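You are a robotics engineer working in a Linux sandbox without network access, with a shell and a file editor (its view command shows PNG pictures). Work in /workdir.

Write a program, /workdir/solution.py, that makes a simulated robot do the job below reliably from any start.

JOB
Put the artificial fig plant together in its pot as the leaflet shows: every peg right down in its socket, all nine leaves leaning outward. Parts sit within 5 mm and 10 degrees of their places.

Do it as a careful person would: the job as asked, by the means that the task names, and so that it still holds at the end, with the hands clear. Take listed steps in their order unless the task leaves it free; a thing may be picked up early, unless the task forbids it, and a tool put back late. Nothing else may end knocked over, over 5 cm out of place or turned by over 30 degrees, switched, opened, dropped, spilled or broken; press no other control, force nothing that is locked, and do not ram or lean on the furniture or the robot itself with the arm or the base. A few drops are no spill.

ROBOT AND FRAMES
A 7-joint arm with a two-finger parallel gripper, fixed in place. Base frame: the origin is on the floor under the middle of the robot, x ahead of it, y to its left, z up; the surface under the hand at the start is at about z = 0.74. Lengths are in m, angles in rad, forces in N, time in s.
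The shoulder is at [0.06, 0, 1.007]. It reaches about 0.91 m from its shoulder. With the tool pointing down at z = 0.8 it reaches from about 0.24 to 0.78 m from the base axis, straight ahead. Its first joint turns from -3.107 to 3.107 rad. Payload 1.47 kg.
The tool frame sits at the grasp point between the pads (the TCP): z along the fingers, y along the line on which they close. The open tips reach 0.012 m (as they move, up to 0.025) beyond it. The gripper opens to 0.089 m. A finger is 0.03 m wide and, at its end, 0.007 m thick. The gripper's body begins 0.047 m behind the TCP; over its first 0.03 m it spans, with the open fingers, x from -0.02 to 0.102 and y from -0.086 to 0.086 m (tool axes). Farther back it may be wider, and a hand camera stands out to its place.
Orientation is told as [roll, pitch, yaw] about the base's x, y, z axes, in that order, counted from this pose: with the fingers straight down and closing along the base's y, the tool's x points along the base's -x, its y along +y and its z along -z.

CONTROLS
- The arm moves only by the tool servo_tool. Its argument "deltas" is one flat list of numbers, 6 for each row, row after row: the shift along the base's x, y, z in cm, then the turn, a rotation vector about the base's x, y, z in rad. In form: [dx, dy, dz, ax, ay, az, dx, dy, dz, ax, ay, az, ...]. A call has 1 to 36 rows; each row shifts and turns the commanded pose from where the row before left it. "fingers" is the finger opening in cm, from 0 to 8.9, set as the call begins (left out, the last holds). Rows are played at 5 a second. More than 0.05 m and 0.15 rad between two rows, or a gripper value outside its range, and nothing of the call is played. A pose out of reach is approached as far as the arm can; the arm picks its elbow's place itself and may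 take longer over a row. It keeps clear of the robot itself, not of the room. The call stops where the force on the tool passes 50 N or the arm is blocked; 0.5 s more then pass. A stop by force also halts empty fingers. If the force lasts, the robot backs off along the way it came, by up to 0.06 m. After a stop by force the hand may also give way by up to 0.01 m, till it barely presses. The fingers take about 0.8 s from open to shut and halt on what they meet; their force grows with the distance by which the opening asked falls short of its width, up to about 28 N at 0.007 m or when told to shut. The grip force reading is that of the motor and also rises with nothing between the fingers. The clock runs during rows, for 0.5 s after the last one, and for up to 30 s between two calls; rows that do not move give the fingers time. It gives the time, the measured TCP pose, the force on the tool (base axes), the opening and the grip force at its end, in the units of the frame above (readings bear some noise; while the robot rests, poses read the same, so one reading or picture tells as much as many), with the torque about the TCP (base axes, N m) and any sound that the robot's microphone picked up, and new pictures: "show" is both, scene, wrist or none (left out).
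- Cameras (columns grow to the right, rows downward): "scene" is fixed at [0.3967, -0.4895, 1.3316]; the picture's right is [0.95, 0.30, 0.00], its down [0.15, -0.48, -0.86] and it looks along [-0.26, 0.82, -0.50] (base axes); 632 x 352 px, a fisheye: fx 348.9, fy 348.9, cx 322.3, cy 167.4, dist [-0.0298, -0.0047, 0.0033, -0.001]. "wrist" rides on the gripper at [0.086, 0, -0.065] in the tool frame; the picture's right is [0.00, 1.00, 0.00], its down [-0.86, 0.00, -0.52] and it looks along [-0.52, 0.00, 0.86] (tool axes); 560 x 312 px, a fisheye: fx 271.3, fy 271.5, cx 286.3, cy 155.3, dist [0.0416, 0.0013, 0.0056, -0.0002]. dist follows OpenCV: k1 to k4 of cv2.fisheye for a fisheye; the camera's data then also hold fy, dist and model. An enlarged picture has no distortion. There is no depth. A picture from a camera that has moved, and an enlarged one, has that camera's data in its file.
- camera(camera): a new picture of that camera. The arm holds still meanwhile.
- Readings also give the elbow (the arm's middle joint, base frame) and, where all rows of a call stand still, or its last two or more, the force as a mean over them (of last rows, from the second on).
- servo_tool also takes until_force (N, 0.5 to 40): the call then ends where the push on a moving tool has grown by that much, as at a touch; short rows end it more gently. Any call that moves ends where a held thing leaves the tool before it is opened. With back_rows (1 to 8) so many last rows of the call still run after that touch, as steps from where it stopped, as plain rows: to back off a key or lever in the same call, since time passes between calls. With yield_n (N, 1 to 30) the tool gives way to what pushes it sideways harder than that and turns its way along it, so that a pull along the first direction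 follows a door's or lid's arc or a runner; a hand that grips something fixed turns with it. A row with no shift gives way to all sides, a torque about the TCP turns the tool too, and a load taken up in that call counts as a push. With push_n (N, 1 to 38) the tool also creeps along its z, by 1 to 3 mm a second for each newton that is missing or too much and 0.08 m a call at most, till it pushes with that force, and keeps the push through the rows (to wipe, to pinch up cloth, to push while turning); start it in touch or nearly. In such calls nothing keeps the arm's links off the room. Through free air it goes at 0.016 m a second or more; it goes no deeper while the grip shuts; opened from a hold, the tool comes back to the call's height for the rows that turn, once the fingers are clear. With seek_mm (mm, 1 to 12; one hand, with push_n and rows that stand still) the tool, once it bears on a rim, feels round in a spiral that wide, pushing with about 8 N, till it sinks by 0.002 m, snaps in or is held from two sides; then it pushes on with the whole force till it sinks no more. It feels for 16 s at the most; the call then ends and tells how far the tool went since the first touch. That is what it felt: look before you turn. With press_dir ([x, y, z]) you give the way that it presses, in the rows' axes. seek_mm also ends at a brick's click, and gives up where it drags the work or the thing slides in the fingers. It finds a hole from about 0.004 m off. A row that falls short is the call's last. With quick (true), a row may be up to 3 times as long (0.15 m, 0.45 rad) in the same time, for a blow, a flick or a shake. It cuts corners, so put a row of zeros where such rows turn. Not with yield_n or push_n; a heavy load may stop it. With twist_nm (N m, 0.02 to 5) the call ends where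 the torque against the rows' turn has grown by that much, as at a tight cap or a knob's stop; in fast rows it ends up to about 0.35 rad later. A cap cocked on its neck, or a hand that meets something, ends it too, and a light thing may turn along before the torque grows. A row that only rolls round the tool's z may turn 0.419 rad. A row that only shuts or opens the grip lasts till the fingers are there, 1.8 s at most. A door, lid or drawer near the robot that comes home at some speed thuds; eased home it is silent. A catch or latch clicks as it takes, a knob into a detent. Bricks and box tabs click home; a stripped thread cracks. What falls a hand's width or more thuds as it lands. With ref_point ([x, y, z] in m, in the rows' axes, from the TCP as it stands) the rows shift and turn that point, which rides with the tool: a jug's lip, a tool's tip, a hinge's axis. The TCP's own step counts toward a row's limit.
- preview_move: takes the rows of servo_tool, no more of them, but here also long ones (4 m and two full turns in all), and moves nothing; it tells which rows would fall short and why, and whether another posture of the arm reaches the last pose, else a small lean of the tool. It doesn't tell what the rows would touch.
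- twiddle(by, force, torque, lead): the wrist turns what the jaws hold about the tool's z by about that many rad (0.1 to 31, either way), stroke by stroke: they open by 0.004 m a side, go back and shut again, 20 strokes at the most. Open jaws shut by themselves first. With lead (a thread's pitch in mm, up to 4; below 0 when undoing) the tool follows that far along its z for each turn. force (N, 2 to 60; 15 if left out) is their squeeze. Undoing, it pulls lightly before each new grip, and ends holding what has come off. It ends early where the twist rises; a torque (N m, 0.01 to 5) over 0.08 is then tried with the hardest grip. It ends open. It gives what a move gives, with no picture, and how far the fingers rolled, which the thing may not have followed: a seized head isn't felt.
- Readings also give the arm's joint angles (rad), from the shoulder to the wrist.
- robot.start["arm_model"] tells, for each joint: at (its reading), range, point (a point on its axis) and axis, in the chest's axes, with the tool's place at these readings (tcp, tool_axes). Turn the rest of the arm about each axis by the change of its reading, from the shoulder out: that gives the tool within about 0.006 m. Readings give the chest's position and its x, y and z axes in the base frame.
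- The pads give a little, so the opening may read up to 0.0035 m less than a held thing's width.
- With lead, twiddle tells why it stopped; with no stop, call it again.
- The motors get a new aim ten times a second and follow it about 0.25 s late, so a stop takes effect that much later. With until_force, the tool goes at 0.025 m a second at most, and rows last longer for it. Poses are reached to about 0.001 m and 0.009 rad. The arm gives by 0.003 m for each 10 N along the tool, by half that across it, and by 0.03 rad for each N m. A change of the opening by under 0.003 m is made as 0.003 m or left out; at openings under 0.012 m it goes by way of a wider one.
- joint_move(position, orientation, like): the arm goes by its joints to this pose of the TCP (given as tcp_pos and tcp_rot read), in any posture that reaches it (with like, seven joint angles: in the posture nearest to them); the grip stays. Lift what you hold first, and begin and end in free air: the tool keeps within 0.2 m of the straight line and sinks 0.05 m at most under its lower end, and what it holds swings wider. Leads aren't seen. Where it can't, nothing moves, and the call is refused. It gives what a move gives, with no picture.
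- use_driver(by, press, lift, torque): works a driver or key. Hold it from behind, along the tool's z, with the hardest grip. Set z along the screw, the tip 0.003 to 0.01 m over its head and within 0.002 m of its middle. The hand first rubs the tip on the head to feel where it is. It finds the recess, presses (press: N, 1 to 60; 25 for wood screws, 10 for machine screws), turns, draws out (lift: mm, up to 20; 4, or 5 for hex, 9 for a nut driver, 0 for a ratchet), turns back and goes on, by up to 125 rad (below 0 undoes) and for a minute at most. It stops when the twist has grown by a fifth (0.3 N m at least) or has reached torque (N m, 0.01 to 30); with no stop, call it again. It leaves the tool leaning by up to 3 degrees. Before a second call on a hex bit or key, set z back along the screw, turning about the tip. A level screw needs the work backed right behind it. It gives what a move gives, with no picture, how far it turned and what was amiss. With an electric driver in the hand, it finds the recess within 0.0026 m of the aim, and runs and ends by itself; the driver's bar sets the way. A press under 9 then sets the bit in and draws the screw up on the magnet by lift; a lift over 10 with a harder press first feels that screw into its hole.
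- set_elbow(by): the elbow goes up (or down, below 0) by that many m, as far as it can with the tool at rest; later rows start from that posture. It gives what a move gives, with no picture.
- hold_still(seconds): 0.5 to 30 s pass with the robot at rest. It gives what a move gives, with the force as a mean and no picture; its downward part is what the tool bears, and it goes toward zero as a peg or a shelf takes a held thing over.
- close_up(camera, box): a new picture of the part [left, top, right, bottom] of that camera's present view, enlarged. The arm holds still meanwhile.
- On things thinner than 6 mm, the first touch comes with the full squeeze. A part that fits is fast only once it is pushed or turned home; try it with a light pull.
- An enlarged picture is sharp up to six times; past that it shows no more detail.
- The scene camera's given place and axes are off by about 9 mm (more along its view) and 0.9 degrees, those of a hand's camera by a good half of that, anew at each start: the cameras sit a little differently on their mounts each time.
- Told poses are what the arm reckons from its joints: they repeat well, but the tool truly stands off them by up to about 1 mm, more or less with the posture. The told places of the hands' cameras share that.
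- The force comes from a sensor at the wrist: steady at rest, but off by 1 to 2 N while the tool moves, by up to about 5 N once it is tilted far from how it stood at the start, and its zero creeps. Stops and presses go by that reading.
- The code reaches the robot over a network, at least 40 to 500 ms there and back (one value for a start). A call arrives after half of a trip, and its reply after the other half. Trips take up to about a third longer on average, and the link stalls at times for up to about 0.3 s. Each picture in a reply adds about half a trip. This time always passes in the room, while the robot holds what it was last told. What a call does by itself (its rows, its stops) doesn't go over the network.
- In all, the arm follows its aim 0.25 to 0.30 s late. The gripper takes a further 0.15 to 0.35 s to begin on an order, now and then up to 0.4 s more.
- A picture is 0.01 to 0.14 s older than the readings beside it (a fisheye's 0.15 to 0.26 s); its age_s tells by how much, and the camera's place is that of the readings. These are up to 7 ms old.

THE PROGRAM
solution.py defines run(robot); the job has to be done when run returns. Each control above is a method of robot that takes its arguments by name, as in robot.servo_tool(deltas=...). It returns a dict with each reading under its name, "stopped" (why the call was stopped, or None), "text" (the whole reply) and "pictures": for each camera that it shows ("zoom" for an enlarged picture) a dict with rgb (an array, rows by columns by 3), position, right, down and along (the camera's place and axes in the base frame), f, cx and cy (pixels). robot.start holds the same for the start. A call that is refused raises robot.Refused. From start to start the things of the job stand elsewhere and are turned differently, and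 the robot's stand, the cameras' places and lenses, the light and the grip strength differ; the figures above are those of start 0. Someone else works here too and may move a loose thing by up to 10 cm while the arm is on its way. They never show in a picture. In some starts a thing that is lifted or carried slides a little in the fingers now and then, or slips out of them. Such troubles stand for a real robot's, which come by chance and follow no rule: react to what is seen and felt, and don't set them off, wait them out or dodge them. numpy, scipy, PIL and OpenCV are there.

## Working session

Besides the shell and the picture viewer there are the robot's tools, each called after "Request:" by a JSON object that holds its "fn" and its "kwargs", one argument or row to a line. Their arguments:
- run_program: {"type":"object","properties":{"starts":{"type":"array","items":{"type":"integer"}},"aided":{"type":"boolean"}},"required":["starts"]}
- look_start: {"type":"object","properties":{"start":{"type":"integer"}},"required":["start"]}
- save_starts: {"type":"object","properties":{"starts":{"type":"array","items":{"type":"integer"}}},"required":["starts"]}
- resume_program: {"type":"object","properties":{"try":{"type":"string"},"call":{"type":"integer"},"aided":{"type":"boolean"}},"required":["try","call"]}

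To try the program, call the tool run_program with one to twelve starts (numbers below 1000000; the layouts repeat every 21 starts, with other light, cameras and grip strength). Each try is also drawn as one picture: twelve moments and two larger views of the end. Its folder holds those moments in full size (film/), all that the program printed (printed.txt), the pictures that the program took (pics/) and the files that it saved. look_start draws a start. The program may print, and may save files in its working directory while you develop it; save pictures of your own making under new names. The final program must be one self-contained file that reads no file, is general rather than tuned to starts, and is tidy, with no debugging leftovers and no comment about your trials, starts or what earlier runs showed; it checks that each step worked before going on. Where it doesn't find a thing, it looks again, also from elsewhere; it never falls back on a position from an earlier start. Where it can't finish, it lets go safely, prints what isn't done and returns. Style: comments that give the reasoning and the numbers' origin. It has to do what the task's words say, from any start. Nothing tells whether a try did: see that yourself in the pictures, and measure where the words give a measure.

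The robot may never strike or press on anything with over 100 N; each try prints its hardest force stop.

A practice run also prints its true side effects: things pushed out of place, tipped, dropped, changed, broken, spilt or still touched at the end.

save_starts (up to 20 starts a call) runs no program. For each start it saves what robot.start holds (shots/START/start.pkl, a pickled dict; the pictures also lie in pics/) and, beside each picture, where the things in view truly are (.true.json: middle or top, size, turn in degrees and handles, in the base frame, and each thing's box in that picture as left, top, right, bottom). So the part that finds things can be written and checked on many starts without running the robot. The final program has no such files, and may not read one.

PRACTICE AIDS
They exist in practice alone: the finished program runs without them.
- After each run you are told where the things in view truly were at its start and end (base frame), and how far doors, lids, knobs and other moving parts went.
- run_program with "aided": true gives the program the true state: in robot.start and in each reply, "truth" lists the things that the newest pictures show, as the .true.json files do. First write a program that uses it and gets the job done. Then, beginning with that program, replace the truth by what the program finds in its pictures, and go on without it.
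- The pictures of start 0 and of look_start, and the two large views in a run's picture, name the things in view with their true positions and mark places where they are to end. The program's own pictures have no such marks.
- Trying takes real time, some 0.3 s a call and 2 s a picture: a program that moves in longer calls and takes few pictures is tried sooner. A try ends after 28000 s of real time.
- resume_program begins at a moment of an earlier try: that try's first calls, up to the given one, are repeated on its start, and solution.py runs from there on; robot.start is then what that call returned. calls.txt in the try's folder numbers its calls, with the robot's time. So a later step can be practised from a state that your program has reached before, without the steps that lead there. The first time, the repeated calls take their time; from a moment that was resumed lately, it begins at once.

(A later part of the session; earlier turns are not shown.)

```bash
cd /workdir && cat src/c_arm.py src/d_room.py
```

```text
# ---------------------------------------------------------------- the arm

class Setback(Exception):
    """A step did not go as planned; the caller looks again and tries anew."""


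class Joints:
    """The arm's kinematics, from robot.start['arm_model']."""
    SPARE = 0.08  # rad kept from each joint's end

    def __init__(self, start):
        model = start['arm_model']
        chest = pose(np.array(start['chest axes']).T, start['chest position'])
        self.zero = np.array(model['at'])
        self.low, self.high = np.array(model['range']).T + [[self.SPARE], [-self.SPARE]]
        self.points = apply(chest, np.array(model['point']))
        self.axes = unit(np.array(model['axis']) @ chest[:3, :3].T)
        self.tool = pose(told_pose(start)[:3, :3], apply(chest, np.array(model['tcp'])))
        self.barred = []  # tool poses that proved out of reach, mostly as the arm keeps clear of its own stand

    def forward(self, q):
        """The tool's pose, and a point on each joint's axis with its direction."""
        R, t, points, axes = np.eye(3), np.zeros(3), [], []
        for point, axis, angle in zip(self.points, self.axes, q - self.zero):
            points.append(R @ point + t)
            axes.append(R @ axis)
            R = R @ rot(axis * angle)
            t = points[-1] - R @ point
        return pose(R, t) @ self.tool, np.array(points), np.array(axes)

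    def solve(self, T):
        """Joint angles for a tool pose with the elbow up, or None."""
        if any(np.less(apart(T, barred), (0.05, 12 * DEG)).all() for barred in self.barred):
            return None
        q = np.array([bearing(T[:3, 3] - 0.25 * T[:3, 2] - self.points[1]), 0.2, 0, 1.7, 0, 1.3, 0])
        R = self.forward(q)[0][:3, :3]
        axis = np.cross(R[:, 2], T[:3, 2])
        R = rot(unit(axis) * np.arctan2(norm(axis), R[:, 2] @ T[:3, 2])) @ R
        q[6] = np.arctan2(T[:3, 0] @ R[:, 1], T[:3, 0] @ R[:, 0])
        found = self.track(T, q, 5)
        if found is None and abs(q[6]) > 2.4:  # near the last joint's end: try its other end
            found = self.track(T, np.r_[q[:6], -q[6]], 5)
        return found

    def track(self, T, q, pulls=0):
        """Joint angles for a tool pose by the least change from q, as the servo takes them, or None. The first
        `pulls` steps also draw the elbow upright."""
        if norm(T[:3, 3] - 0.25 * T[:3, 2] - self.points[1]) > 0.74:  # the wrist is beyond the stretched arm
            return None
        q = np.clip(q, self.low, self.high)
        for count in range(40):
            now, points, axes = self.forward(q)
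            miss = np.r_[T[:3, 3] - now[:3, 3], 0.3 * cv2.Rodrigues(T[:3, :3] @ now[:3, :3].T)[0][:, 0]]
            if norm(miss) < 0.5 * MM and count > pulls:
                return q
            J = np.r_[np.cross(axes, now[:3, 3] - points).T, 0.3 * axes.T]
            wish = np.array([0, 0, -0.4 * q[2] * (count < pulls), 0, 0, 0, 0])
            for _ in range(2):  # a joint at its end is left out and the others make up for it
                step = wish + J.T @ np.linalg.solve(J @ J.T + 1e-4 * np.eye(6), miss - J @ wish)
                stuck = (q >= self.high) & (step > 0) | (q <= self.low) & (step < 0)
                if not stuck.any():
                    break
                J[:, stuck] = 0
            q = np.clip(q + step * min(1, 0.5 / (np.abs(step).max() + 1e-9)), self.low, self.high)
        return None

    def links(self, q):
        """Centres of balls, 0.06 m in radius, that cover the arm from the elbow to the wrist."""
        tool, points, axes = self.forward(q)
        bend = points[4] - axes[4] * ((points[4] - points[3]) @ axes[4])
        chain = [points[3], bend, points[4], apply(tool, UP * -0.25)]
        return np.concatenate([np.linspace(a, b, n) for a, b, n in zip(chain, chain[1:], (2, 7, 3))])


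def told_pose(reply):
    return pose(Rotation.from_euler('xyz', reply['tcp_rot']).as_matrix() @ DOWN, reply['tcp_pos'])


def between(A, B, f):
    return pose(rot(rotvec(B[:3, :3] @ A[:3, :3].T) * f) @ A[:3, :3], A[:3, 3] + (B[:3, 3] - A[:3, 3]) * f)


def rows(poses):
    """The servo's rows that lead from each pose to the next."""
    return np.ravel([np.r_[(B[:3, 3] - A[:3, 3]) * 100, rotvec(B[:3, :3] @ A[:3, :3].T)]
                     for A, B in zip(poses, poses[1:])]).tolist()


class Hand:
    """Moves the tool and takes pictures. T is the tool's pose: the joint readings are coarse (0.7 mm), so it
    comes from the camera's place in the last picture and the shifts commanded since."""

    def __init__(self, robot):
        self.robot = robot
        self.joints = Joints(robot.start)
        self.error = np.eye(4)
        self.lens = View(robot.start['pictures']['wrist'], robot.start['width'], self.error)
        self.reply, self.T = robot.start, self.lens.tool

    @property
    def opening(self):
        return self.reply['width']

    @property
    def q(self):
        return np.array(self.reply['joint angles'])

    @property
    def force(self):
        return np.array(self.reply['wrist_force'])

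    def note(self, reply, aim):
        """Takes in a reply, and tells whether the tool got to its aim."""
        self.reply = reply
        distance, angle = apart(told_pose(reply), aim)
        arrived = not reply['stopped'] and distance < 4 * MM and angle < 0.03
        self.T = aim if arrived else told_pose(reply)
        return arrived

    def go(self, T, step=0.045, swing=0.14, rest=0, opening=None, **how):
        """Goes straight to a pose in rows of the servo, then stands for `rest` rows."""
        distance, angle = apart(self.T, T)
        count = int(np.ceil(max(distance / step, angle / swing) - 1e-6))
        poses = [between(self.T, T, k / count) for k in range(count)] + [T] * (rest + 1)
        if opening is not None:
            how['fingers'] = float(opening * 100)
        for first in range(0, len(poses) - 1, 36):
            part = poses[first:first + 37]
            if not self.note(self.robot.servo_tool(deltas=rows(part), **how), part[-1]):
                return False
        return True

    def can_go(self, T):
        """Asks the robot, which knows its own body, whether the straight way to a pose stays in reach."""
        return 'fall short' not in self.robot.preview_move(deltas=rows([self.T, T]))['text']

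    def grip(self, opening):
        self.go(self.T, rest=1, opening=opening)
        return self.opening

    def repose(self, T, q):
        """Goes to a pose by the joints, and ends in the posture q."""
        angles = Rotation.from_matrix(T[:3, :3] @ DOWN).as_euler('xyz')
        return self.note(self.robot.joint_move(position=T[:3, 3].tolist(), orientation=angles.tolist(),
                                               like=q.tolist()), T)

    def look(self, at=None, margin=0.0):
        """A wrist picture; enlarged round the points `at` (base frame) and `margin` metres more, if given."""
        if at is None:
            reply = self.robot.camera(camera='wrist')
        else:
            X = apply(inv(self.T @ MOUNT @ self.error), np.atleast_2d(at))
            u = np.clip(self.lens.pixels(X), 0, self.lens.size)
            # Past six times (94 px of the fisheye picture) an enlargement shows no more detail.
            side = np.clip(np.ptp(u, axis=0).max() + 2 * margin / norm(X).min() * self.lens.f[0], 94, self.lens.size[1])
            corner = np.clip((u.min(0) + u.max(0) - side) / 2, 0, self.lens.size - side)
            reply = self.robot.close_up(camera='wrist', box=np.r_[corner, corner + side].astype(int).tolist())
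        view = View(next(iter(reply['pictures'].values())), self.opening, self.error)
        self.T = view.tool
        return view

    def calibrate(self, views, sights=(), reach=14 * MM, renew=()):
        """Finds how the camera truly sits, from the fingers' outlines in the views and from upright things seen
        from several sides. sights: (thing, its views). The views in `renew` take on the result."""
        links = [(view, FINGER, lambda x, F=F: inv(MOUNT @ self.error @ twist(x[:6])) @ F, np.zeros((0, 3, 3)))
                 for view in views for F in view.fingers()]
        for k, (thing, its_views) in enumerate(sights, 1):
            links += [(view, thing.shape, lambda x, told=view.told, T=thing.T, k=k:
                       inv(told @ self.error @ twist(x[:6])) @ T @ twist(x[6 * k:6 * k + 6]), view.screen([]))
                      for view in its_views]
        # The mount is off by about 6 mm and half a degree; the fingers alone leave 2 mm of that.
        sigma = [2 if sights else 6] * 3 + [0.5] * 3 + [3, 3, 3, 0.1, 0.1, 1] * len(sights)
        x, traces = align(links, np.multiply(sigma, ([MM] * 3 + [DEG] * 3) * (len(sights) + 1)), reach,
                          starts=16 if sights else 300, count=400)
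        self.error = self.error @ twist(x[:6])
        for k, (thing, _) in enumerate(sights, 1):
            thing.T = thing.T @ twist(x[6 * k:6 * k + 6])
        for view in renew:
            view.T, view.cover = view.told @ self.error, None
        return agreement(traces)


def viewpoint(target, distance, heading, slant, above=0.0):
    """The tool's pose that puts the camera at a distance from a target, facing along `heading` and `slant` from
    straight down, with the target `above` rad from the picture's middle towards the fingers."""
    R = (turn(z=heading) @ turn(y=above + 31.13 * DEG - slant))[:3, :3] @ DOWN
    ray = np.array([np.cos(heading) * np.sin(slant), np.sin(heading) * np.sin(slant), -np.cos(slant)])
    return pose(R, target - ray * distance - R @ MOUNT[:3, 3])


# ---------------------------------------------------------------- keeping clear

class Room:
    """Points on the things that the hand must keep off: 7 mm apart, and 1 mm apart close round `focus`."""

    def __init__(self, things, table, focus=None):
        self.table = table
        self.far = np.concatenate([t.cloud(7 * MM) for t in things] + [np.zeros((1, 3))])
        self.tree = cKDTree(self.far)
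        self.near = self.far[:0]
        if focus is not None:
            close = [t.cloud(MM) for t in things if norm(t.cloud(7 * MM) - focus).min() < 0.04]
            self.near = np.concatenate([self.near] + [X[norm(X - focus) < 0.04] for X in close])
            distance = norm(self.far - focus)
            self.far = self.far[(distance > 0.038) & (distance < 0.45)]

    def gap(self, T, opening, most):
        """The hand's clearance, up to `most`. Between the sparse points a corner may reach 3 mm deeper."""
        most = hand_gap(apply(inv(T), self.far), opening, most + 3 * MM) - 3 * MM
        return hand_gap(apply(inv(T), self.near), opening, most)

    def distance(self, X):
        """How far some points stay from the things, up to 0.1 m."""
        return min(self.tree.query(X, distance_upper_bound=0.1)[0].min(), 0.1)

    def admits(self, links, slack=0.0):
        return self.distance(links) > 0.075 - slack and links[:, 2].min() > self.table + 0.08 - slack


class Router:
    """Finds ways through free air for the hand, with its opening and its load (points in the tool's axes).
    Both stay over the height `floor`, except on their way up or down."""

    def __init__(self, joints, room, opening, load=None, floor=0.0):
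        self.joints, self.room, self.opening, self.load, self.floor = joints, room, opening, load, floor

    def clear(self, T, q, margin):
        floor = max(self.room.table, self.floor * (margin > 0)) + margin
        if self.load is not None:
            X = apply(T, self.load)
            if X[:, 2].min() < floor or self.room.distance(X) < margin + 4 * MM:
                return False
        return (hand_bottom(T, self.opening) >= floor and self.room.gap(T, self.opening, margin + MM) >= margin
                and self.room.admits(self.joints.links(q), max(-margin, 0)))

    def straight(self, A, q, B, margin):
        """The joint angles at the end of a straight move, or None if it is not free."""
        if self.joints.track(B, q) is None:
            return None
        distance, angle = apart(A, B)
        for f in np.linspace(0, 1, int(max(distance / 0.02, angle / 0.1)) + 2)[1:]:
            T = between(A, B, f)
            q = self.joints.track(T, q)
            if q is None or not self.clear(T, q, margin):
                return None
        return q

    def rise(self, T, q, height, margin=-MM):
        """A way up to a height: straight if possible, else slanting, at first towards the robot, as the arm
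        reaches less far up there."""
        up = height - T[2, 3]
        if up <= 0:
            return T, q
        back = bearing(T[:3, 3]) + np.pi
        for aside, way in [(0, 0), (0.06, 0), (0.12, 0), (0.2, 0)] + [(0.12, a) for a in (1, -1, 2, -2, 3)]:
            B = shift(aside * np.cos(back + way), aside * np.sin(back + way), up) @ T
            end = self.straight(T, q, B, margin)
            if end is not None:
                return B, end
        return None

    def across(self, qa, qb):
        """Whether the way is free on which all joints turn evenly."""
        postures = np.linspace(qa, qb, int(np.abs(qb - qa).max() / 0.04) + 2)[1:]
        return all(self.clear(self.joints.forward(q)[0], q, 25 * MM) for q in postures)

    def route(self, A, qa, B):
        """The stages of a way from A to B, short of the last one, which is straight; None if there is no way.
        Under the servo the elbow wanders sideways, where it could brush the plant, so long ways go up, across
        by the joints and down. A stage is a pose with its posture, or with None if it is straight."""
        qb = self.joints.solve(B)
        if qb is None:
            return None
        end = self.straight(A, qa, B, 8 * MM) if apart(A, B)[0] < 0.2 else None
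        if end is not None and norm(self.joints.links(end) - self.joints.links(qb)).max() < 0.025:
            if np.abs(end - qb)[4:].max() < 0.5:
                return []
        heights = self.room.table + np.array([0, 0.15, 0.22, 0.29, 0.35, 0.41, 0.47])
        for slack in (1, 5, 25):  # after a mishap the hand may seem to be caught, and has to get out all the same
            ups = [self.rise(A, qa, height, -slack * MM) for height in heights]
            if any(ups[4:]):
                break
        for height, up in zip(heights, ups):
            down = up and self.rise(B, qb, height)
            if down and self.across(up[1], down[1]):
                # In stages this short, the tool strays by 3 cm at most from a straight line.
                count = int((np.abs(down[1] - up[1]) / (0.6, 0.6, 0.6, 0.6, 1, 1, 9)).max()) + 1
                postures = np.linspace(up[1], down[1], count + 1)[1:-1]
                return [(up[0], None)] + [(self.joints.forward(q)[0], q) for q in postures] + [down]
        return None if end is None else []
```

```bash
cd /workdir && cat src/f_plan.py src/g_plant.py
```

```text
# ---------------------------------------------------------------- choosing grasps

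STANDOFF = 45 * MM  # the last stretch, over which the open hand moves along its own axis


def handle(part):
    """The round stretch of a part that the pads pinch: its ends along z and its diameter, in mm."""
    if part.kind == 'trunk':
        return 0, TRUNK_HEIGHT[part.size], 2 * TRUNK_RADIUS[part.size] - 0.2
    return dict(leaf=(0, COLLAR_HEIGHT, 2 * COLLAR_RADIUS), gravel=(6, 15.64, 34.1), bud=(20, 32, 14.7))[part.kind]


def centre(part):
    """The middle of a part's handle."""
    return apply(part.T, UP * np.mean(handle(part)[:2]) * MM)


def jaws(part, G):
    """A frame (part's axes) on the handle where the pads meet it: z along the handle, y across the pads."""
    low, high, _ = handle(part)
    across = unit(G[:3, 1] * (1, 1, 0))
    height = np.clip(apply(G, UP * 0.018)[2], (low + 3) * MM, (high - 3) * MM)
    return pose(np.c_[np.cross(across, UP), across, UP], UP * height)


def centred(part, G):
    """What becomes of a grasp as the pads shut: they bring the handle midway between them and along them."""
    pivot = jaws(part, G)
    axis = np.cross(G[:3, 1], pivot[:3, 1])
    G = pose(p=pivot[:3, 3]) @ pose(rot(axis)) @ pose(p=-pivot[:3, 3]) @ G
    return G @ shift(y=apply(inv(G), pivot[:3, 3])[1])


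def tight(gap, wanted, least):
    """The cost of a clearance: none from `wanted` up, and endless under `least` (mm)."""
    gap = np.asarray(gap) / MM
    return np.where(gap < least, np.inf, 2 * np.clip((wanted - gap) / (wanted - least), 0, 1) ** 2)


@functools.lru_cache(maxsize=None)
def surroundings(kind, size):
    """Points on a part apart from its handle, dense near it; for a leaf also those on the trunk that takes it."""
    shape, middle = Thing(kind, size).shape, centre(Thing(kind, size, np.eye(4)))
    fine, coarse = shape.cloud(0.6 * MM, (0,)), shape.cloud(2.5 * MM, (0,))
    own = np.r_[fine[norm(fine - middle) < 0.035], coarse[norm(coarse - middle) > 0.033]]
    if kind != 'leaf':
        return own, own[:0]
    trunk = Thing('trunk', size, inv(cups(size)[0])).cloud(0.6 * MM)
    return own, trunk[(trunk[:, 2] > -0.005) & (norm(trunk) < 0.035)]


class Grasp:
    """A way to hold a part: G is the tool's pose in the part's axes. The hand comes with `opening` and leaves a
    socket with `release`, which is less, as there is little room in the plant."""

    def __init__(self, part, G, cost=0.0, wanted=2.5):
        self.G, self.cost, self.wanted = G, cost, wanted
        self.own, self.trunk = surroundings(part.kind, part.size)
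        self.width = handle(part)[2] * MM
        self.opening = self.width + dict(leaf=8, bud=9, trunk=11, gravel=15)[part.kind] * MM
        self.release = self.width + dict(leaf=5, bud=6, trunk=8, gravel=10)[part.kind] * MM

    def gap(self, X):
        return hand_gap(apply(inv(self.G), X), self.width, 4 * MM)

    def own_cost(self):
        """The cost of how near the hand comes to the rest of the part."""
        X, gap = apply(inv(self.G), self.own), self.gap(self.own)
        for back in np.linspace(0, STANDOFF, 5):
            if gap > -MM:
                gap = hand_gap(X + UP * back, self.opening, gap)
        return tight(gap, self.wanted, -0.5)


def pinches(part, middle, spins, pitch, aside, bite, spare):
    """Tool poses whose pads close across a part's handle at the height `middle`: from any side (spin), with the
    tool at an angle to its axis (pitch) and the handle off the pads' middle (aside). The tips go just so deep
    that `bite` mm of the handle would still lie on the pads if they were `spare` mm short."""
    low, high, width = handle(part)
    along = np.arange(low, high, 0.1) - middle
    x, z = aside + along * np.sin(pitch * DEG), -along * np.cos(pitch * DEG)
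    outside = np.maximum(np.abs(x) - 11.9, 0)  # the pad is 29.4 wide, its corners rounded by 2.8, 1.35 from the tip
    needed = np.sort((z + 4.15 - np.sqrt(np.maximum(2.8 ** 2 - outside ** 2, 0)))[outside < 2.8])
    if len(needed) <= bite / 0.1:
        return []
    tool = turn(y=-pitch * DEG) @ pose(DOWN) @ shift(-aside * MM, 0, (needed[int(bite / 0.1)] + spare) * MM - tip_reach(width * MM))
    return [shift(z=middle * MM) @ turn(z=spin * DEG) @ tool for spin in spins]


@functools.lru_cache(maxsize=None)
def grasps(kind, size, final):
    """All grasps to be tried on a part; with the `final` ones it can go into the plant."""
    part = Thing(kind, size)
    if kind == 'leaf' and final:
        # In the plant the fingers pass between the blade and the top of the trunk, with 0.5 mm to spare on each
        # side at a small leaf. They keep to the middle of that gap. Past 35 degrees the trunk hides the peg.
        found = []
        for spin, pitch in itertools.product(range(-20, 21, 10), range(10, 36, 5)):
            row = [Grasp(part, G) for aside in np.arange(-5, 5, 0.5) + 0.25 * pitch - 7
                   for G in pinches(part, 9, [spin], pitch, aside, 5, 2)]
            cost = (spin / 40) ** 2 + max(pitch - 25, 0) / 10
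            found.append(max(((min(g.gap(g.own), g.gap(g.trunk)), cost, g.G) for g in row), key=lambda f: f[0]))
        best = min(max(f[0] for f in found), 2.5 * MM)
        return [Grasp(part, G, 1.5 * max(best - gap, 0) / (best + 0.5 * MM) + cost, 0)
                for gap, cost, G in found if gap > -0.3 * MM]
    middles, pitches, asides, bite, spare = dict(
        leaf=([7], range(-180, 180, 12), (-11, -6, 0, 6, 11), 5, 2.2),
        trunk=(handle(part)[1] - np.array([7, 18, 30]), range(-60, 61, 10) if final else range(-140, 141, 20), [0], 8, 3.5),
        bud=([26], range(-70, 71, 10), (-9, -5, 0, 5, 9), 7, 2.5), gravel=([11.5], (-10, 0, 10), [0], 4.2, 2))[kind]
    return [Grasp(part, G, (aside / 12) ** 2 + (middles[0] - middle) / 60)
            for middle, pitch, aside in itertools.product(middles, pitches, asides)
            for G in pinches(part, middle, range(0, 360, 12 if kind == 'leaf' else 20), pitch, aside, bite, spare)]


def way_out(part):
    """The direction in which a part is lifted: along its peg if it stands, as that may be in a socket."""
    return part.T[:3, 2] if lean(part.T) < 12 * DEG else UP


def rests(part):
    """Attitudes in which a part may be put down with its lowest point at z = 0, each with a cost; the first is the
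    one that it comes to rest in. A leaf falls on its belly from any tilt up to 120 degrees, where it stands on
    the tip of its blade. That is how one on its back is turned over; where that can't be done, it is first
    moved as it lies."""
    if part.kind == 'leaf':
        lying = LYING[part.size]
        tilts = [(turn(x=roll * DEG) @ turn(y=tilt * DEG), (roll / 30) ** 2 + ((tilt - lying) / 35) ** 2)
                 for tilt in [lying, lying - 15] + list(range(120, lying + 8, -15)) for roll in (0, -20, 20, -40, 40)]
        tilts.append((turn(y=ON_BACK[part.size] * DEG), 9))
    elif part.kind == 'trunk':  # on its peg, or on its peg and two cups at the tilt that its mesh gives
        tilts = [(np.eye(4), 0)] + [(turn(y=(70, 66, 90)[part.size] * DEG)
                                     @ turn(z=(120 * j - CUP_BEARING[part.size] - 60) * DEG), 0.5) for j in range(3)]
    else:
        tilts = [(np.eye(4), 0)]
    return [(shift(z=-apply(T, part.shape.corners)[:, 2].min()) @ T, cost) for T, cost in tilts]


def settled(part, T):
    """Where a part that is let go at T, touching the table, is likely to come to rest."""
    if part.kind != 'leaf' or T[2, 0] > 0:  # not a leaf, or one on its back
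        return T
    lowest = part.shape.corners[apply(T, part.shape.corners)[:, 2].argmin()]
    rest = turn(z=bearing(T[:3, 1]) - np.pi / 2) @ rests(part)[0][0]
    return shift(*apply(T, lowest) - apply(rest, lowest) * (1, 1, 0)) @ rest


def lies_over(upper, lower):
    """Whether one thing is in the way of another being lifted."""
    if norm(upper.middle - lower.middle) > upper.shape.radius + lower.shape.radius + STANDOFF:
        return False
    A, B = upper.cloud(2.5 * MM), lower.cloud(2.5 * MM)
    distance, k = cKDTree(A[:, :2]).query(B[:, :2])
    above = (A[k, 2] - B[:, 2])[distance < 2 * MM]
    return len(above) > 3 and above.mean() > 0 and above.min() < STANDOFF


Plan = collections.namedtuple('Plan', 'cost part grasp end')


class Planner:
    """Picks a grasp together with the place where the part is let go, at the least cost."""

    def __init__(self, joints, table, edge):
        self.joints, self.table, self.edge = joints, table, edge

    def room(self, part, things):
        return Room(things, self.table, centre(part))

    def socket_room(self, part, things):
        """The room round a part in its seat. A leaf's grasps allow for its trunk already."""
        return self.room(part, [t for t in things if part.kind != 'leaf' or (t.kind, t.size) != ('trunk', part.size)])

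    def slant_cost(self, T, width):
        """The cost of tool poses for their lean and their height over the table."""
        slant = np.arccos(np.clip(-T[..., 2, 2], -1, 1))
        return np.where(slant > 68 * DEG, np.inf, (slant / (45 * DEG)) ** 2 + tight(hand_bottom(T, width) - self.table, 3, 1))

    def station_cost(self, room, T, width, opening, way, wanted, least):
        """The cost of the hand at T, where it passes open along its own axis and shut to `width` along `way`."""
        gap = wanted * MM
        for back in np.array([0, 0.1, 0.2, 0.35, 0.55, 0.75, 1]) * STANDOFF:
            gap = room.gap(T @ shift(z=-back), opening, gap)
            gap = room.gap(shift(*way * back) @ T, width, gap)
            if gap < least * MM:
                return np.inf
        postures = []
        for E in (T, T @ shift(z=-STANDOFF), shift(*way * STANDOFF) @ T):
            q = self.joints.solve(E)
            postures.append(q)
            if q is None or np.abs(q - postures[0]).max() > 1 or not room.admits(self.joints.links(q)):
                return np.inf
        spare = min(np.minimum(p - self.joints.low, self.joints.high - p).min() for p in postures)
        stretch = min(p[3] for p in postures)  # the elbow's bend; a stretched arm has little reach left
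        bend = min(p[5] for p in postures)     # round a straight wrist the joints spin for a small move
        return float(tight(gap, wanted, least) + 2 * np.clip([1 - spare / 0.25, 1 - stretch / 0.6, 1 - bend / 0.5], 0, 1).sum())

    def seat_cost(self, room, seat, grasp):
        return self.station_cost(room, seat @ grasp.G, grasp.width, grasp.release, seat[:3, 2], 3, -2)

    def take_cost(self, room, part, grasp):
        T, way = part.T @ grasp.G, way_out(part)
        cost = grasp.own_cost
        if cost < np.inf:
            cost = cost + self.station_cost(room, T, grasp.width, grasp.opening, way, 4, 0.5)
        if cost < np.inf:  # there must be a way up from there, with the part
            T = shift(*way * STANDOFF) @ T
            router = Router(self.joints, room, grasp.width, apply(inv(grasp.G), part.shape.cloud(7 * MM)))
            if router.rise(T, self.joints.solve(T), self.table + 0.3) is None:
                return np.inf
        return cost

    def ranked(self, part, choices, ends):
        """Pairs of a grasp and an end (pose, cost), with the costs that are quick to tell, cheapest first."""
        G, width = np.array([g.G for g in choices]), choices[0].width
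        first = np.array([g.cost for g in choices]) + self.slant_cost(part.T @ G, width)
        usable = np.flatnonzero(first < np.inf)
        costs = np.array([first[usable] + self.slant_cost(E @ G[usable], width) + extra for E, extra in ends])
        for j, i in zip(*np.unravel_index(np.argsort(costs, axis=None)[:np.isfinite(costs).sum()], costs.shape)):
            yield costs[j, i], choices[usable[i]], j

    def direct(self, part, things, seats, good=0.0):
        """The best Plan that takes a part to one of its seats in one go, or the first that is `good` enough."""
        best, taking = Plan(8.0, part, None, None), {}
        here = self.room(part, things)
        there = functools.lru_cache()(lambda j: self.socket_room(part.at(seats[j]), things))
        for cost, grasp, j in self.ranked(part, grasps(part.kind, part.size, True), [(S, 0) for S in seats]):
            if cost > best.cost - 0.1 or best.cost < good:
                break
            if cost + taking.get(grasp, grasp.own_cost) < best.cost - 0.1:
                cost += self.seat_cost(there(j), seats[j], grasp)
                if cost + grasp.own_cost < best.cost and grasp not in taking:
                    taking[grasp] = self.take_cost(here, part, grasp)
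                best = min(best, Plan(cost + taking.get(grasp, np.inf), part, grasp, seats[j]), key=lambda p: p.cost)
        return best if best.grasp else None

    def lift(self, part, things):
        """The best Plan that takes a part so that it can be put down again; its end is only an attitude."""
        best, taking = Plan(16.0, part, None, None), {}
        here, ends = self.room(part, things), [(shift(z=self.table) @ T, cost) for T, cost in rests(part)]
        for cost, grasp, j in self.ranked(part, grasps(part.kind, part.size, False), ends):
            if cost > best.cost - 0.1:
                break
            if grasp not in taking:
                taking[grasp] = self.take_cost(here, part, grasp)
                best = min(best, Plan(cost + taking[grasp], part, grasp, ends[j][0]), key=lambda p: p.cost)
        return best if best.grasp else None

    def drag(self, part, things):
        """How to slide a part to where it can be taken: the tool's pose with the shut fingers on its middle, and
        the direction. None if there is no way."""
        room, X, options = Room(things, self.table), part.cloud(2.5 * MM), []
        others = cKDTree(np.concatenate([t.cloud(2.5 * MM) for t in things]))

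        def crowding(move):
            """How many of the part's points meet other things, apart from what it lies on."""
            return np.isfinite(others.query(X + move + UP * 5 * MM, distance_upper_bound=2 * MM)[0]).sum()

        starts = []
        for spin in (90, 270, 45, 225, 135, 315):  # at first with the tips' long side along a leaf's midrib
            T = shift(*part.middle[:2]) @ turn(z=bearing(part.T[:3, 1]) + spin * DEG) @ pose(DOWN)
            under = (np.abs(apply(inv(T), X)[:, :2]) < (16 * MM, 7 * MM)).all(1)
            starts.append(shift(z=X[under, 2].max(initial=self.table) + tip_reach(0)) @ T)
        for way in np.c_[circle(1, 24), np.zeros(24)]:
            moved = part.at(shift(*way * STANDOFF) @ part.T)
            costs = [self.station_cost(room, T, 0.0, 0.0, way, 8, 3) + k // 2 for k, T in enumerate(starts)]
            if min(costs) < np.inf and inside(self.edge, moved.middle) > min(inside(self.edge, part.middle), 0.08):
                plan = self.lift(moved, things)
                cost = min(costs) + (plan.cost if plan else 20)
                cost += 0.3 * (max(crowding(way * d) for d in np.linspace(0, STANDOFF, 10)) - crowding(0))
                cost -= 150 * min(room.distance(centre(moved)[None] + UP * 0.02), 0.05)  # it may lag behind the tips
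                options.append((cost, starts[np.argmin(costs)], way))
        return min(options, key=lambda option: option[0])[1:] if options else None

    def spots(self, part, attitude, things):
        """Shifts and turns over the table after which a part in this attitude lies free of all things; best first."""
        cell, low = 5 * MM, self.edge.min(0) - 0.2
        free = np.zeros(np.ceil((self.edge.max(0) + 0.2 - low) / cell).astype(int)[::-1], np.uint8)
        cv2.fillConvexPoly(free, ((self.edge - low) / cell).round().astype(np.int32), 1)
        taken = np.clip((np.concatenate([t.cloud(cell) for t in things])[:, :2] - low) / cell, 0, np.array(free.shape[::-1]) - 1)
        for thing in things:
            if thing.kind == 'leaflet':
                cv2.fillConvexPoly(free, cv2.convexHull(((thing.cloud(cell)[:, :2] - low) / cell).astype(np.int32)), 0)
        free[taken[:, 1].astype(int), taken[:, 0].astype(int)] = 0
        space = ndimage.distance_transform_edt(free) * cell
        places = np.argwhere(space[::4, ::4] > 0.025)[:, ::-1] * 4 * cell + low
        outline = thinned(apply(attitude, part.shape.cloud(cell)) * (1, 1, 0), 2 * cell)
        axis = next(t for t in things if t.kind == 'pot').T[:2, 3]
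        options = []
        for yaw in np.arange(0, 360, 30) * DEG:
            X = (places[:, None] + apply(turn(z=yaw), np.r_[[attitude[:3, 3]], outline])[:, :2] - low) / cell
            room = ndimage.map_coordinates(space, X.T[::-1], order=0)
            merit = np.minimum(room.min(0), 0.035) + 0.4 * np.minimum(room[0], 0.06) \
                - 0.05 * np.abs(norm(places) - 0.52) - 0.01 * norm(places - part.middle[:2])
            for ahead in (0, 0.15):  # the hand will come from over the part and lean along it; the plant is wide
                merit -= 0.3 * np.maximum(0.32 - norm(places + ahead * np.array([np.cos(yaw), np.sin(yaw)]) - axis), 0)
            options += [(m, p, yaw) for m, p, least in zip(merit, places, room.min(0)) if least > 0.012]
        return [shift(*p) @ turn(z=yaw) for _, p, yaw in sorted(options, key=lambda o: -o[0])]

    def parking(self, part, grasp, things, cost_then):
        """Where to put down a held part. cost_then tells the cost of taking it up again from a pose."""
        ends = [(shift(z=self.table) @ T, cost) for T, cost in rests(part)]
        attitude = min(ends, key=lambda end: end[1] + self.slant_cost(end[0] @ grasp.G, grasp.width))[0]
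        options = []
        for spot in self.spots(part, settled(part, attitude), things)[:1200:5]:
            end = spot @ attitude
            cost = self.station_cost(self.room(part.at(end), things), end @ grasp.G, grasp.width, grasp.opening, UP, 8, 3)
            if cost < 1:
                options.append((cost + cost_then(settled(part, end)), end))
                if options[-1][0] < 1.5 + 0.05 * len(options) or len(options) == 40:
                    break
        return min(options, key=lambda option: option[0])[1] if options else None


# ---------------------------------------------------------------- the plant and the table

# The leaflet's steps after the first, which is the pot itself.
STEPS = [('gravel', None)] + [step for k in range(3) for step in [('trunk', k)] + [('leaf', k)] * 3] + [('bud', None)]
FIXTURES = [('pot', None), ('holder', None), ('holder', None), ('leaflet', None)]


def peg_length(part):
    return dict(gravel=POT_BOSS - POT_FLOOR, trunk=TRUNK_PEG, leaf=LEAF_PEG, bud=BUD_PEG)[part.kind] * MM


def key_turn(pot, views):
    """How far the pot's three-sided socket is turned. Its corners make three dark spots on rings round the axis."""
    rings = np.concatenate([circle(r, 60) for r in (6, 7, 8)])
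    X = apply(pot.T, np.c_[rings, np.full(len(rings), POT_BOSS)] * MM)
    light = sum(sample(view.soft, view.project(X)[None])[0].sum(1) for view in views)
    return np.angle(-light @ unit(rings).dot((1, 1j)) ** 3) / 3


def fit_in_place(part, views, others):
    """Fits a part that should be in its socket. That leaves it free only to rise and to tip, so even a single
    picture tells its height."""
    part.T = part.place @ turn(y=DROOP * (part.kind == 'leaf'))
    side = 0.8 if part.kind == 'gravel' else 0.2
    return refit(part, views, others, [([side, side, 1, 1.5, 2, 1.5], 3 * MM), ([side, side, 6, 3, 4, 3], 10 * MM)],
                 np.eye(4))


def seated(part, within):
    """Whether a part is right down in its socket, and turned by less than the task's 10 degrees."""
    off = inv(part.place) @ part.T
    angle = lean(off) if part.kind in ('gravel', 'bud') else norm(rotvec(off[:3, :3]))
    return off[2, 3] < within and norm(off[:2, 3]) < within and angle < 9.5 * DEG


class Plant:
    """The pot and the parts on it, in their order. Each has its pose in its base's axes as `sits`."""

    def __init__(self, pot):
        self.pot, self.parts = pot, []

    @property
    def lacking(self):
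        """The steps that are still to be done, in their order."""
        steps = list(STEPS)
        for part in self.parts:
            steps.remove((part.kind, part.size))
        return steps

    @property
    def cloud(self):
        return np.concatenate([thing.cloud(7 * MM) for thing in [self.pot] + self.parts])

    def base(self, part):
        k = {'gravel': -1, 'bud': 2, 'leaf': part.size}.get(part.kind, (part.size or 0) - 1)
        return next((p for p in self.parts if (p.kind, p.size) == ('trunk', k)), self.pot)

    def seats(self, part):
        """The free places for a part, in its base's axes."""
        base = self.base(part)
        if part.kind == 'leaf':
            taken = [p.seat for p in self.parts if p.name == part.name]
            return [S for S in cups(part.size) if not any(np.allclose(S, used) for used in taken)]
        if part.kind == 'trunk':
            return top(part.size - 1)
        height = POT_FLOOR if part.kind == 'gravel' else TRUNK_HEIGHT[base.size]
        return [shift(z=height * MM) @ turn(z=a * DEG) for a in range(0, 360, 40)]

    def attach(self, part, seat):
        part.base, part.seat = self.base(part), seat
        part.sits = inv(part.base.T) @ part.T
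        self.parts.append(part)

    def carry(self, moved):
        """Takes in a new pose of one member: those that sit on it go along."""
        for part in self.parts:
            if part is moved:
                part.sits = inv(part.base.T) @ part.T
            part.T = part.base.T @ part.sits

    def on(self, base):
        """All that stands on a member."""
        return [above for part in self.parts if part.base is base for above in [part] + self.on(part)]

    def measure(self, views, things):
        """Takes in how the pot is turned and how the trunks lean. The leaves show that better than they do."""
        trunks = [part for part in self.parts if part.kind == 'trunk']
        if not trunks:
            self.pot.T = self.pot.T @ turn(z=key_turn(self.pot, views))
            return self.carry(self.pot)
        start, trials = self.pot.T, []
        for angle in np.array([0, 15, -15, 30, -30, 45, -45, 60]) * DEG:  # it looks the same every 120 degrees
            self.pot.T = start @ turn(z=angle)
            self.carry(self.pot)
            agrees = fit(self.pot, views, things, [0.5, 0.5, 0.5, 0.1, 0.1, 6], 10 * MM, np.eye(4), self.parts,
                         starts=16, count=150)
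            trials.append((agrees, self.pot.T))
            if agrees > 0.7:
                break
        self.pot.T = max(trials, key=lambda trial: trial[0])[1]
        self.carry(self.pot)
        for trunk in trunks:
            fit(trunk, views, things, [0.5, 0.5, 1, 2, 2, 2], 6 * MM, np.eye(4),
                [leaf for leaf in self.on(trunk) if leaf.kind == 'leaf' and leaf.base is trunk], starts=16, count=300)
            self.carry(trunk)

    def before(self, part):
        """The plant as it will stand when the last part of this kind and size is due."""
        plant = Plant(self.pot)
        plant.parts = list(self.parts)
        last = max(k for k, step in enumerate(self.lacking) if step == (part.kind, part.size))
        for step in self.lacking[:last]:
            ghost = Thing(*step)
            seat = plant.seats(ghost)[0]
            ghost.T = plant.base(ghost).T @ seat @ turn(y=DROOP * (ghost.kind == 'leaf'))
            plant.attach(ghost, seat)
        return plant

    def places(self, part):
        """The free places for a part, in the base frame."""
        return [self.base(part).T @ S for S in self.seats(part)]


class Order:
    """Decides which part is moved next: into the plant, or first aside, or dragged to where it can be taken."""
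    EASY = 4.0  # a plan that costs more is not used if there is a way round it

    def __init__(self, planner, plant, things):
        self.planner, self.plant, self.things = planner, plant, things
        self.loose = [t for t in things if (t.kind, t.size) in STEPS and t not in plant.parts]

    def without(self, *gone):
        return [t for t in self.things if t not in gone]

    def into_plant(self, part, *gone):
        return self.planner.direct(part, self.without(part, *gone), self.plant.places(part))

    def aside(self, part, *gone):
        return self.planner.lift(part, self.without(part, *gone))

    def later(self, part, T):
        """The cost of taking a part that lies at T into the plant when its turn comes."""
        plant = self.plant.before(part)
        fixed = [t for t in self.things if t not in self.loose + self.plant.parts + [part]] + plant.parts
        plan = self.planner.direct(part.at(T), fixed, plant.places(part), good=1.5)
        if plan:
            return plan.cost
        plan = self.planner.lift(part.at(T), fixed)  # it will have to be put down once more
        return 10 + (plan.cost if plan else 20)

    def freeing(self, part, depth=2):
        """The plan that sets a part aside, or else a neighbour that is in its way."""
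        near = sorted((t for t in self.loose if t is not part and norm(t.middle - part.T[:3, 3]) < 0.2),
                      key=lambda t: norm(t.cloud(7 * MM) - part.T[:3, 3]).min())
        over = [t for t in near if lies_over(t, part)]
        own = self.aside(part)
        if own and (not depth or not over and own.cost < 2 * self.EASY):
            return own
        for other in (over or near[:3]) if depth else ():
            helped = self.aside(part, other)
            if over or helped and (not own or helped.cost < own.cost - 1):
                plan = self.freeing(other, depth - 1)
                if plan:
                    return plan
        return own

    def next(self, kind, size):
        """The next part to move, and how: 'in', 'aside' or 'drag'."""
        axis = self.plant.pot.T[:2, 3]
        due = sorted((t for t in self.loose if (t.kind, t.size) == (kind, size)), key=lambda t: norm(t.T[:2, 3] - axis))
        plans = [plan for plan in map(self.into_plant, due) if plan]
        ready = [plan for plan in plans if plan.cost < self.EASY and not any(
            lies_over(t, plan.part) for t in self.loose if t is not plan.part)]
        if ready and kind == 'leaf':
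            # Leaves spread over the table, so what they would put out of reach is moved while there is room.
            for part in self.loose:
                near = part is not ready[0].part and norm(part.T[:2, 3] - axis) < 0.3 and not part.parked
                if near and self.later(part, part.T) > self.EASY:
                    plan = self.freeing(part)
                    if plan is None:
                        return part, 'drag'
                    if not plan.part.parked:
                        return plan.part, 'aside'
        if ready:
            return ready[0].part, 'in'
        for part in due:
            plan = part.parked < 3 and self.freeing(part)
            if plan and plan.part.parked < 3:
                return plan.part, 'aside'
        if plans:
            return min(plans, key=lambda plan: plan.cost).part, 'in'
        return min(due, key=lambda part: part.parked), 'drag'
```

```bash
cd /workdir && grep -n -i "slid free\|slipped\|REFUSED\|PREVIEW\|Setback" runs/026_start55/log.txt | head -40; tail -30 runs/026_start55/printed.txt | cut -c1-250
```

```text
60:  68.1 #56    REFUSED joint_move it found no way there; nothing moved {'position': [-0.2193260028688352, 0.38890175605496374, 1.0206310751535468], 'orientation': [0.0478577477236381, -0.09879593812721565, -1.0279786393453492], 'like': [2.099183560569742, 0.08900483386923319, 0.11815422223278085, 1.7634865258380743, -0.04909904924525457, 1.3942156588847765, 0.11343298728725171]}
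62:  68.1 #57    REFUSED joint_move it found no way there; nothing moved {'position': [-0.15877045703821008, 0.4259188139677173, 1.0206252895128671], 'orientation': [0.04785109362265938, -0.09879499637993594, -1.1763325506550744], 'like': [1.95082932697314, 0.08906744440900621, 0.11815039477316808, 1.763426985808903, -0.0491000540502993, 1.3942112160845175, 0.11342930326005463]}
1195:1155.2 #752 >> Setback: the small leaf slipped out of the fingers.
1324:1392.0 #918 >> Setback: not where it was: small leaf.
1344:1425.6 #934 >> Setback: not where it was: small leaf.
1364:1461.3 #950 >> Setback: not where it was: small leaf.
1384:1495.2 #966 >> Setback: not where it was: small leaf.
1403:1526.2 #981 >> Setback: not where it was: small leaf.
1427:1573.9 #1003 >> Setback: not where it was: small leaf.
1446:1606.4 #1018 >> Setback: not where it was: small leaf.
1465:1635.3 #1033 >> Setback: not where it was: small leaf.
1480:1652.9 #1043 >> Setback: not where it was: small leaf.
1492:1671.5 #1053 >> Setback: no free way for the hand.
1494:1671.5 #1053 >> Setback: no free way for the hand.
1155 Setback: the small leaf slipped out of the fingers.
1392 Setback: not where it was: small leaf.
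1426 Setback: not where it was: small leaf.
1461 Setback: not where it was: small leaf.
1495 Setback: not where it was: small leaf.
1526 Setback: not where it was: small leaf.
1574 Setback: not where it was: small leaf.
1606 Setback: not where it was: small leaf.
1635 Setback: not where it was: small leaf.
1653 Setback: not where it was: small leaf.
1672 Setback: no free way for the hand.
1672 Setback: no free way for the hand.
1680 Not done. Still to be put in: small leaf, bud
lacking 2 cpu 148
```

```bash
cd /workdir && grep -n -i "slid free\|slipped\|REFUSED\|PREVIEW\|Setback" runs/026_start54/log.txt | cut -c1-200 | head -60; cat dev/lg
```

```text
496: 632.5 #461 >> Setback: the medium leaf had to be slid free.
544: 713.7 #510 >> Setback: the medium leaf had to be slid free.
592: 795.4 #559 >> Setback: the medium leaf had to be slid free.
640: 876.9 #608 >> Setback: the medium leaf had to be slid free.
688: 960.8 #657 >> Setback: the medium leaf had to be slid free.
736:1044.2 #706 >> Setback: the medium leaf had to be slid free.
784:1124.0 #755 >> Setback: the medium leaf had to be slid free.
832:1207.6 #804 >> Setback: the medium leaf had to be slid free.
880:1290.3 #853 >> Setback: the medium leaf had to be slid free.
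929:1372.9 #902 >> Setback: the medium leaf had to be slid free.
977:1456.2 #951 >> Setback: the medium leaf had to be slid free.
1025:1540.0 #1000 >> Setback: the medium leaf had to be slid free.
#!/bin/bash
# lg RUN pattern [width]
grep -E "$2" /workdir/runs/$1*/log.txt -h | sed 's/np.float64//g; s/, /,/g; s/  */ /g; s/stopped in row \([0-9]*\): the force on the tool changed.*/STOP\1/' | cut -c1-${3:-150}
```

```bash
cd /workdir && sed -n 1165,1200p runs/026_start55/log.txt | sed 's/np.float64//g; s/, /,/g; s/  */ /g' | cut -c1-260; echo; sed -n 484,500p runs/026_start54/log.txt | sed 's/np.float64//g; s/, /,/g; s/  */ /g' | cut -c1-300
```

```text
1122.6 #734 servo 11 {'fingers': 2.03} p [0.7787,0.0226,0.8577] F [-0.4,-0.5,0.1] w 0.02 q [0.06,0.96,0.01,0.94,-0.13,1.14,-2.08]
1126.1 #735 @ reset
1126.1 #736 @ [0.0,0.1,0.1] aim [0.0,0.1,0.1]
1126.1 #736 fit small leaf r6.0 a 0.97 [-2.34,0.49,0.17,-0.46,0.18,-1.59]
1126.1 #738 servo 5 {'fingers': 2.03} p [0.7191,-0.0248,0.8231] F [-0.3,-0.5,0.1] w 0.02 q [-0.0,0.74,0.0,1.42,-0.15,0.91,-2.1]
1129.4 #739 @ [-0.31,0.22,-0.04] aim [-0.31,0.13,-0.13]
1129.4 #739 fit small leaf r4.0 a 0.98 [0.97,0.98] [-0.07,-0.29,-0.15,-0.0,0.02,0.04]
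1129.4 #740 servo 7 {'until_force': 10} p [0.7219,-0.0284,0.794] F [-0.2,-0.6,-0.1] w 0.02 q [-0.01,0.79,-0.0,1.42,-0.16,0.86,-2.09]
1132.7 #741 @ [0.28,0.24,0.11] aim [0.59,0.01,0.15]
1132.7 #741 fit small leaf r2.0 a 0.95 [0.98,0.9] [0.09,0.16,-0.25,-0.01,-0.02,-0.05]
1132.7 #742 servo 5 {'until_force': 10} p [0.7221,-0.0302,0.779] F [-0.4,-0.4,0.4] w 0.02 q [-0.01,0.82,0.0,1.42,-0.17,0.83,-2.1]
1135.4 #743 @ [-0.48,-0.14,0.27] aim [-0.76,-0.37,0.17]
1135.4 #743 fit small leaf r1.5 a 0.97 [0.97,0.95] [0.11,-0.41,-0.16,0.04,0.01,0.03]
1135.4 #743 PINCH small leaf [ 0.72 -0.028 0.753] tilt 64 spin -0 pitch 72
1135.4 #744 servo 1 {'fingers': 0.0} p [0.7222,-0.0302,0.779] F [-0.3,-0.3,0.3] w 0.0124 q [-0.01,0.82,0.0,1.42,-0.17,0.83,-2.1]
1137.7 #745 servo 8 {} p [0.7225,-0.0301,0.8238] F [-0.2,-0.5,0.0] w 0.0124 q [-0.02,0.75,0.01,1.4,-0.16,0.91,-2.11]
1137.7 #745 truth small plastic leaf [0.744,-0.059,0.792] 64
1140.2 #746 @ [-0.08,0.17,-0.43] aim [0.4,0.31,-0.7]
1140.2 #746 fit small leaf r2.0 a 0.94 [-0.06,0.03,-0.01,-0.41,-0.12,0.28]
1140.2 #746 PARK
1140.2 #747 servo 8 {} p [0.6623,-0.0273,1.1485] F [-0.2,-0.3,-0.6] w 0.0124 q [-0.02,0.52,0.05,0.83,-0.15,1.72,-2.2]
1140.2 #747 truth small plastic leaf [0.683,-0.057,1.116] 64
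1144.6 #748 joint 0 {} p [0.5754,0.2889,1.1463] F [-0.4,-0.4,0.1] w 0.0124 q [0.47,0.47,0.08,0.9,-0.06,1.71,-0.93] like [-0.04,-0.01,0.06,0.02,-0.03,-0.01,0.01]
1144.6 #748 truth small plastic leaf [0.574,0.258,1.109] 74
1147.2 #749 joint 0 {} p [0.3395,0.509,1.148] F [-0.3,-0.5,0.5] w 0.012 q [0.99,0.46,0.07,0.92,0.05,1.74,0.33] like [-0.03,-0.0,0.05,0.01,-0.02,-0.0,0.0]
1147.2 #749 truth small plastic leaf [0.312,0.49,1.108] 70
1149.7 #750 joint 0 {} p [0.0273,0.5696,1.1497] F [-0.1,-0.5,0.3] w 0.012 q [1.52,0.43,0.05,0.95,0.16,1.75,1.59] like [-0.02,-0.0,0.03,0.01,-0.01,-0.01,0.0]
1149.7 #750 truth small plastic leaf [-0.013,0.57,1.117] 59
1152.3 #752 servo 11 {} p [0.0273,0.5693,0.8236] F [-0.4,-0.4,0.1] w 0.0 stopped in row 9: the held thing left the tool; the commande q [1.53,0.5,0.04,1.8,0.2,0.84,1.44]
1152.3 #752 truth small plastic leaf [-0.374,0.484,0.082] 57
1155.2 #752 >> Setback: the small leaf slipped out of the fingers.
1155.2 #752 SEARCH 
1155.2 #753 servo 1 {'fingers': 0.0} p [0.0273,0.5693,0.8236] F [-0.4,-0.3,0.3] w 0.0 q [1.53,0.5,0.04,1.8,0.2,0.84,1.44]
1155.2 #753 truth small plastic leaf [-0.369,0.394,0.014] 125
1156.3 #755 servo 11 {} p [0.0275,0.5068,0.9809] F [-0.2,-0.5,0.0] w 0.0 q [1.74,0.15,-0.1,1.81,-0.01,1.23,2.67]
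1159.8 #756 @ reset

 605.2 #449 joint 0 {} p [0.5206,0.1561,0.9762] F [-0.2,-0.1,0.2] w 0.02 q [0.48,0.05,-0.15,1.96,0.0,1.13,-0.36] like [0.16,0.01,-0.16,-0.01,0.01,0.0,-0.01]
 607.5 #450 joint 0 {} p [0.6097,-0.0999,0.9753] F [0.1,0.1,-0.2] w 0.02 q [-0.16,0.29,0.0,1.65,-0.06,1.2,0.59] like [-0.0,0.0,0.0,-0.0,0.0,0.0,-0.0]
 609.5 #451 joint 0 {} p [0.5426,-0.3933,0.96] F [0.2,-0.2,0.0] w 0.02 q [-0.64,0.53,-0.01,1.34,-0.11,1.26,1.54] like [0.0,0.0,-0.0,-0.0,-0.0,-0.0,0.0]
 611.6 #453 servo 5 {'fingers': 0.0} p [0.5422,-0.393,0.898] F [0.2,0.1,0.2] w 0.0 q [-0.63,0.57,-0.02,1.46,-0.11,1.11,1.56]
 613.7 #454 @ reset
 613.7 #455 @ [0.0,0.0,0.0] aim [-0.01,-0.0,-0.0]
 613.7 #455 fit medium leaf r6.0 a 0.95 [-0.69,0.27,0.81,0.09,-0.27,-0.31]
 613.7 #456 joint 0 {} p [0.5578,-0.3705,0.8348] F [0.3,0.1,0.5] w 0.0 q [-0.62,0.64,-0.02,1.52,0.01,0.98,0.49] like [0.02,0.0,-0.02,-0.0,0.01,0.0,-0.01]
 620.8 #458 servo 3 {'fingers': 0.0} p [0.5579,-0.3707,0.8347] F [0.2,0.1,0.5] w 0.0 q [-0.62,0.65,-0.02,1.52,0.01,0.98,0.49]
 622.5 #459 servo 8 {'until_force': 10} p [0.558,-0.3704,0.8017] F [-0.1,-0.3,0.5] w 0.0 q [-0.62,0.69,-0.02,1.54,0.01,0.91,0.49]
 625.2 #460 servo 20 {'until_force': 2} p [0.5584,-0.3704,0.7892] F [0.2,-0.2,1.1] w 0.0 stopped in row 13: the force on the tool changed by as much q [-0.62,0.71,-0.02,1.54,0.01,0.88,0.49]
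 628.6 #461 servo 15 {} p [0.603,-0.3701,0.7783] F [0.1,-0.1,0.2] w 0.0 q [-0.58,0.86,-0.02,1.32,0.01,0.96,0.53]
 632.5 #461 >> Setback: the medium leaf had to be slid free.
 632.5 #461 REVIEW
 632.5 #462 servo 6 {} p [0.6029,-0.371,0.8237] F [0.0,0.0,0.1] w 0.0 q [-0.58,0.8,-0.02,1.3,0.01,1.05,0.53]
 634.5 #463 servo 4 {} p [0.6024,-0.3707,0.9609] F [0.3,-0.2,0.2] w 0.0 q [-0.58,0.7,-0.03,1.06,0.02,1.38,0.52]
 636.4 #464 joint 0 {} p [0.5684,-0.2584,0.9903] F [-0.1,0.0,0.2] w 0.0 q [-0.43,0.31,-0.06,1.58,0.06,1.24,1.33] like [0.05,-0.0,-0.05,-0.0,0.02,0.0,-0.01]
```

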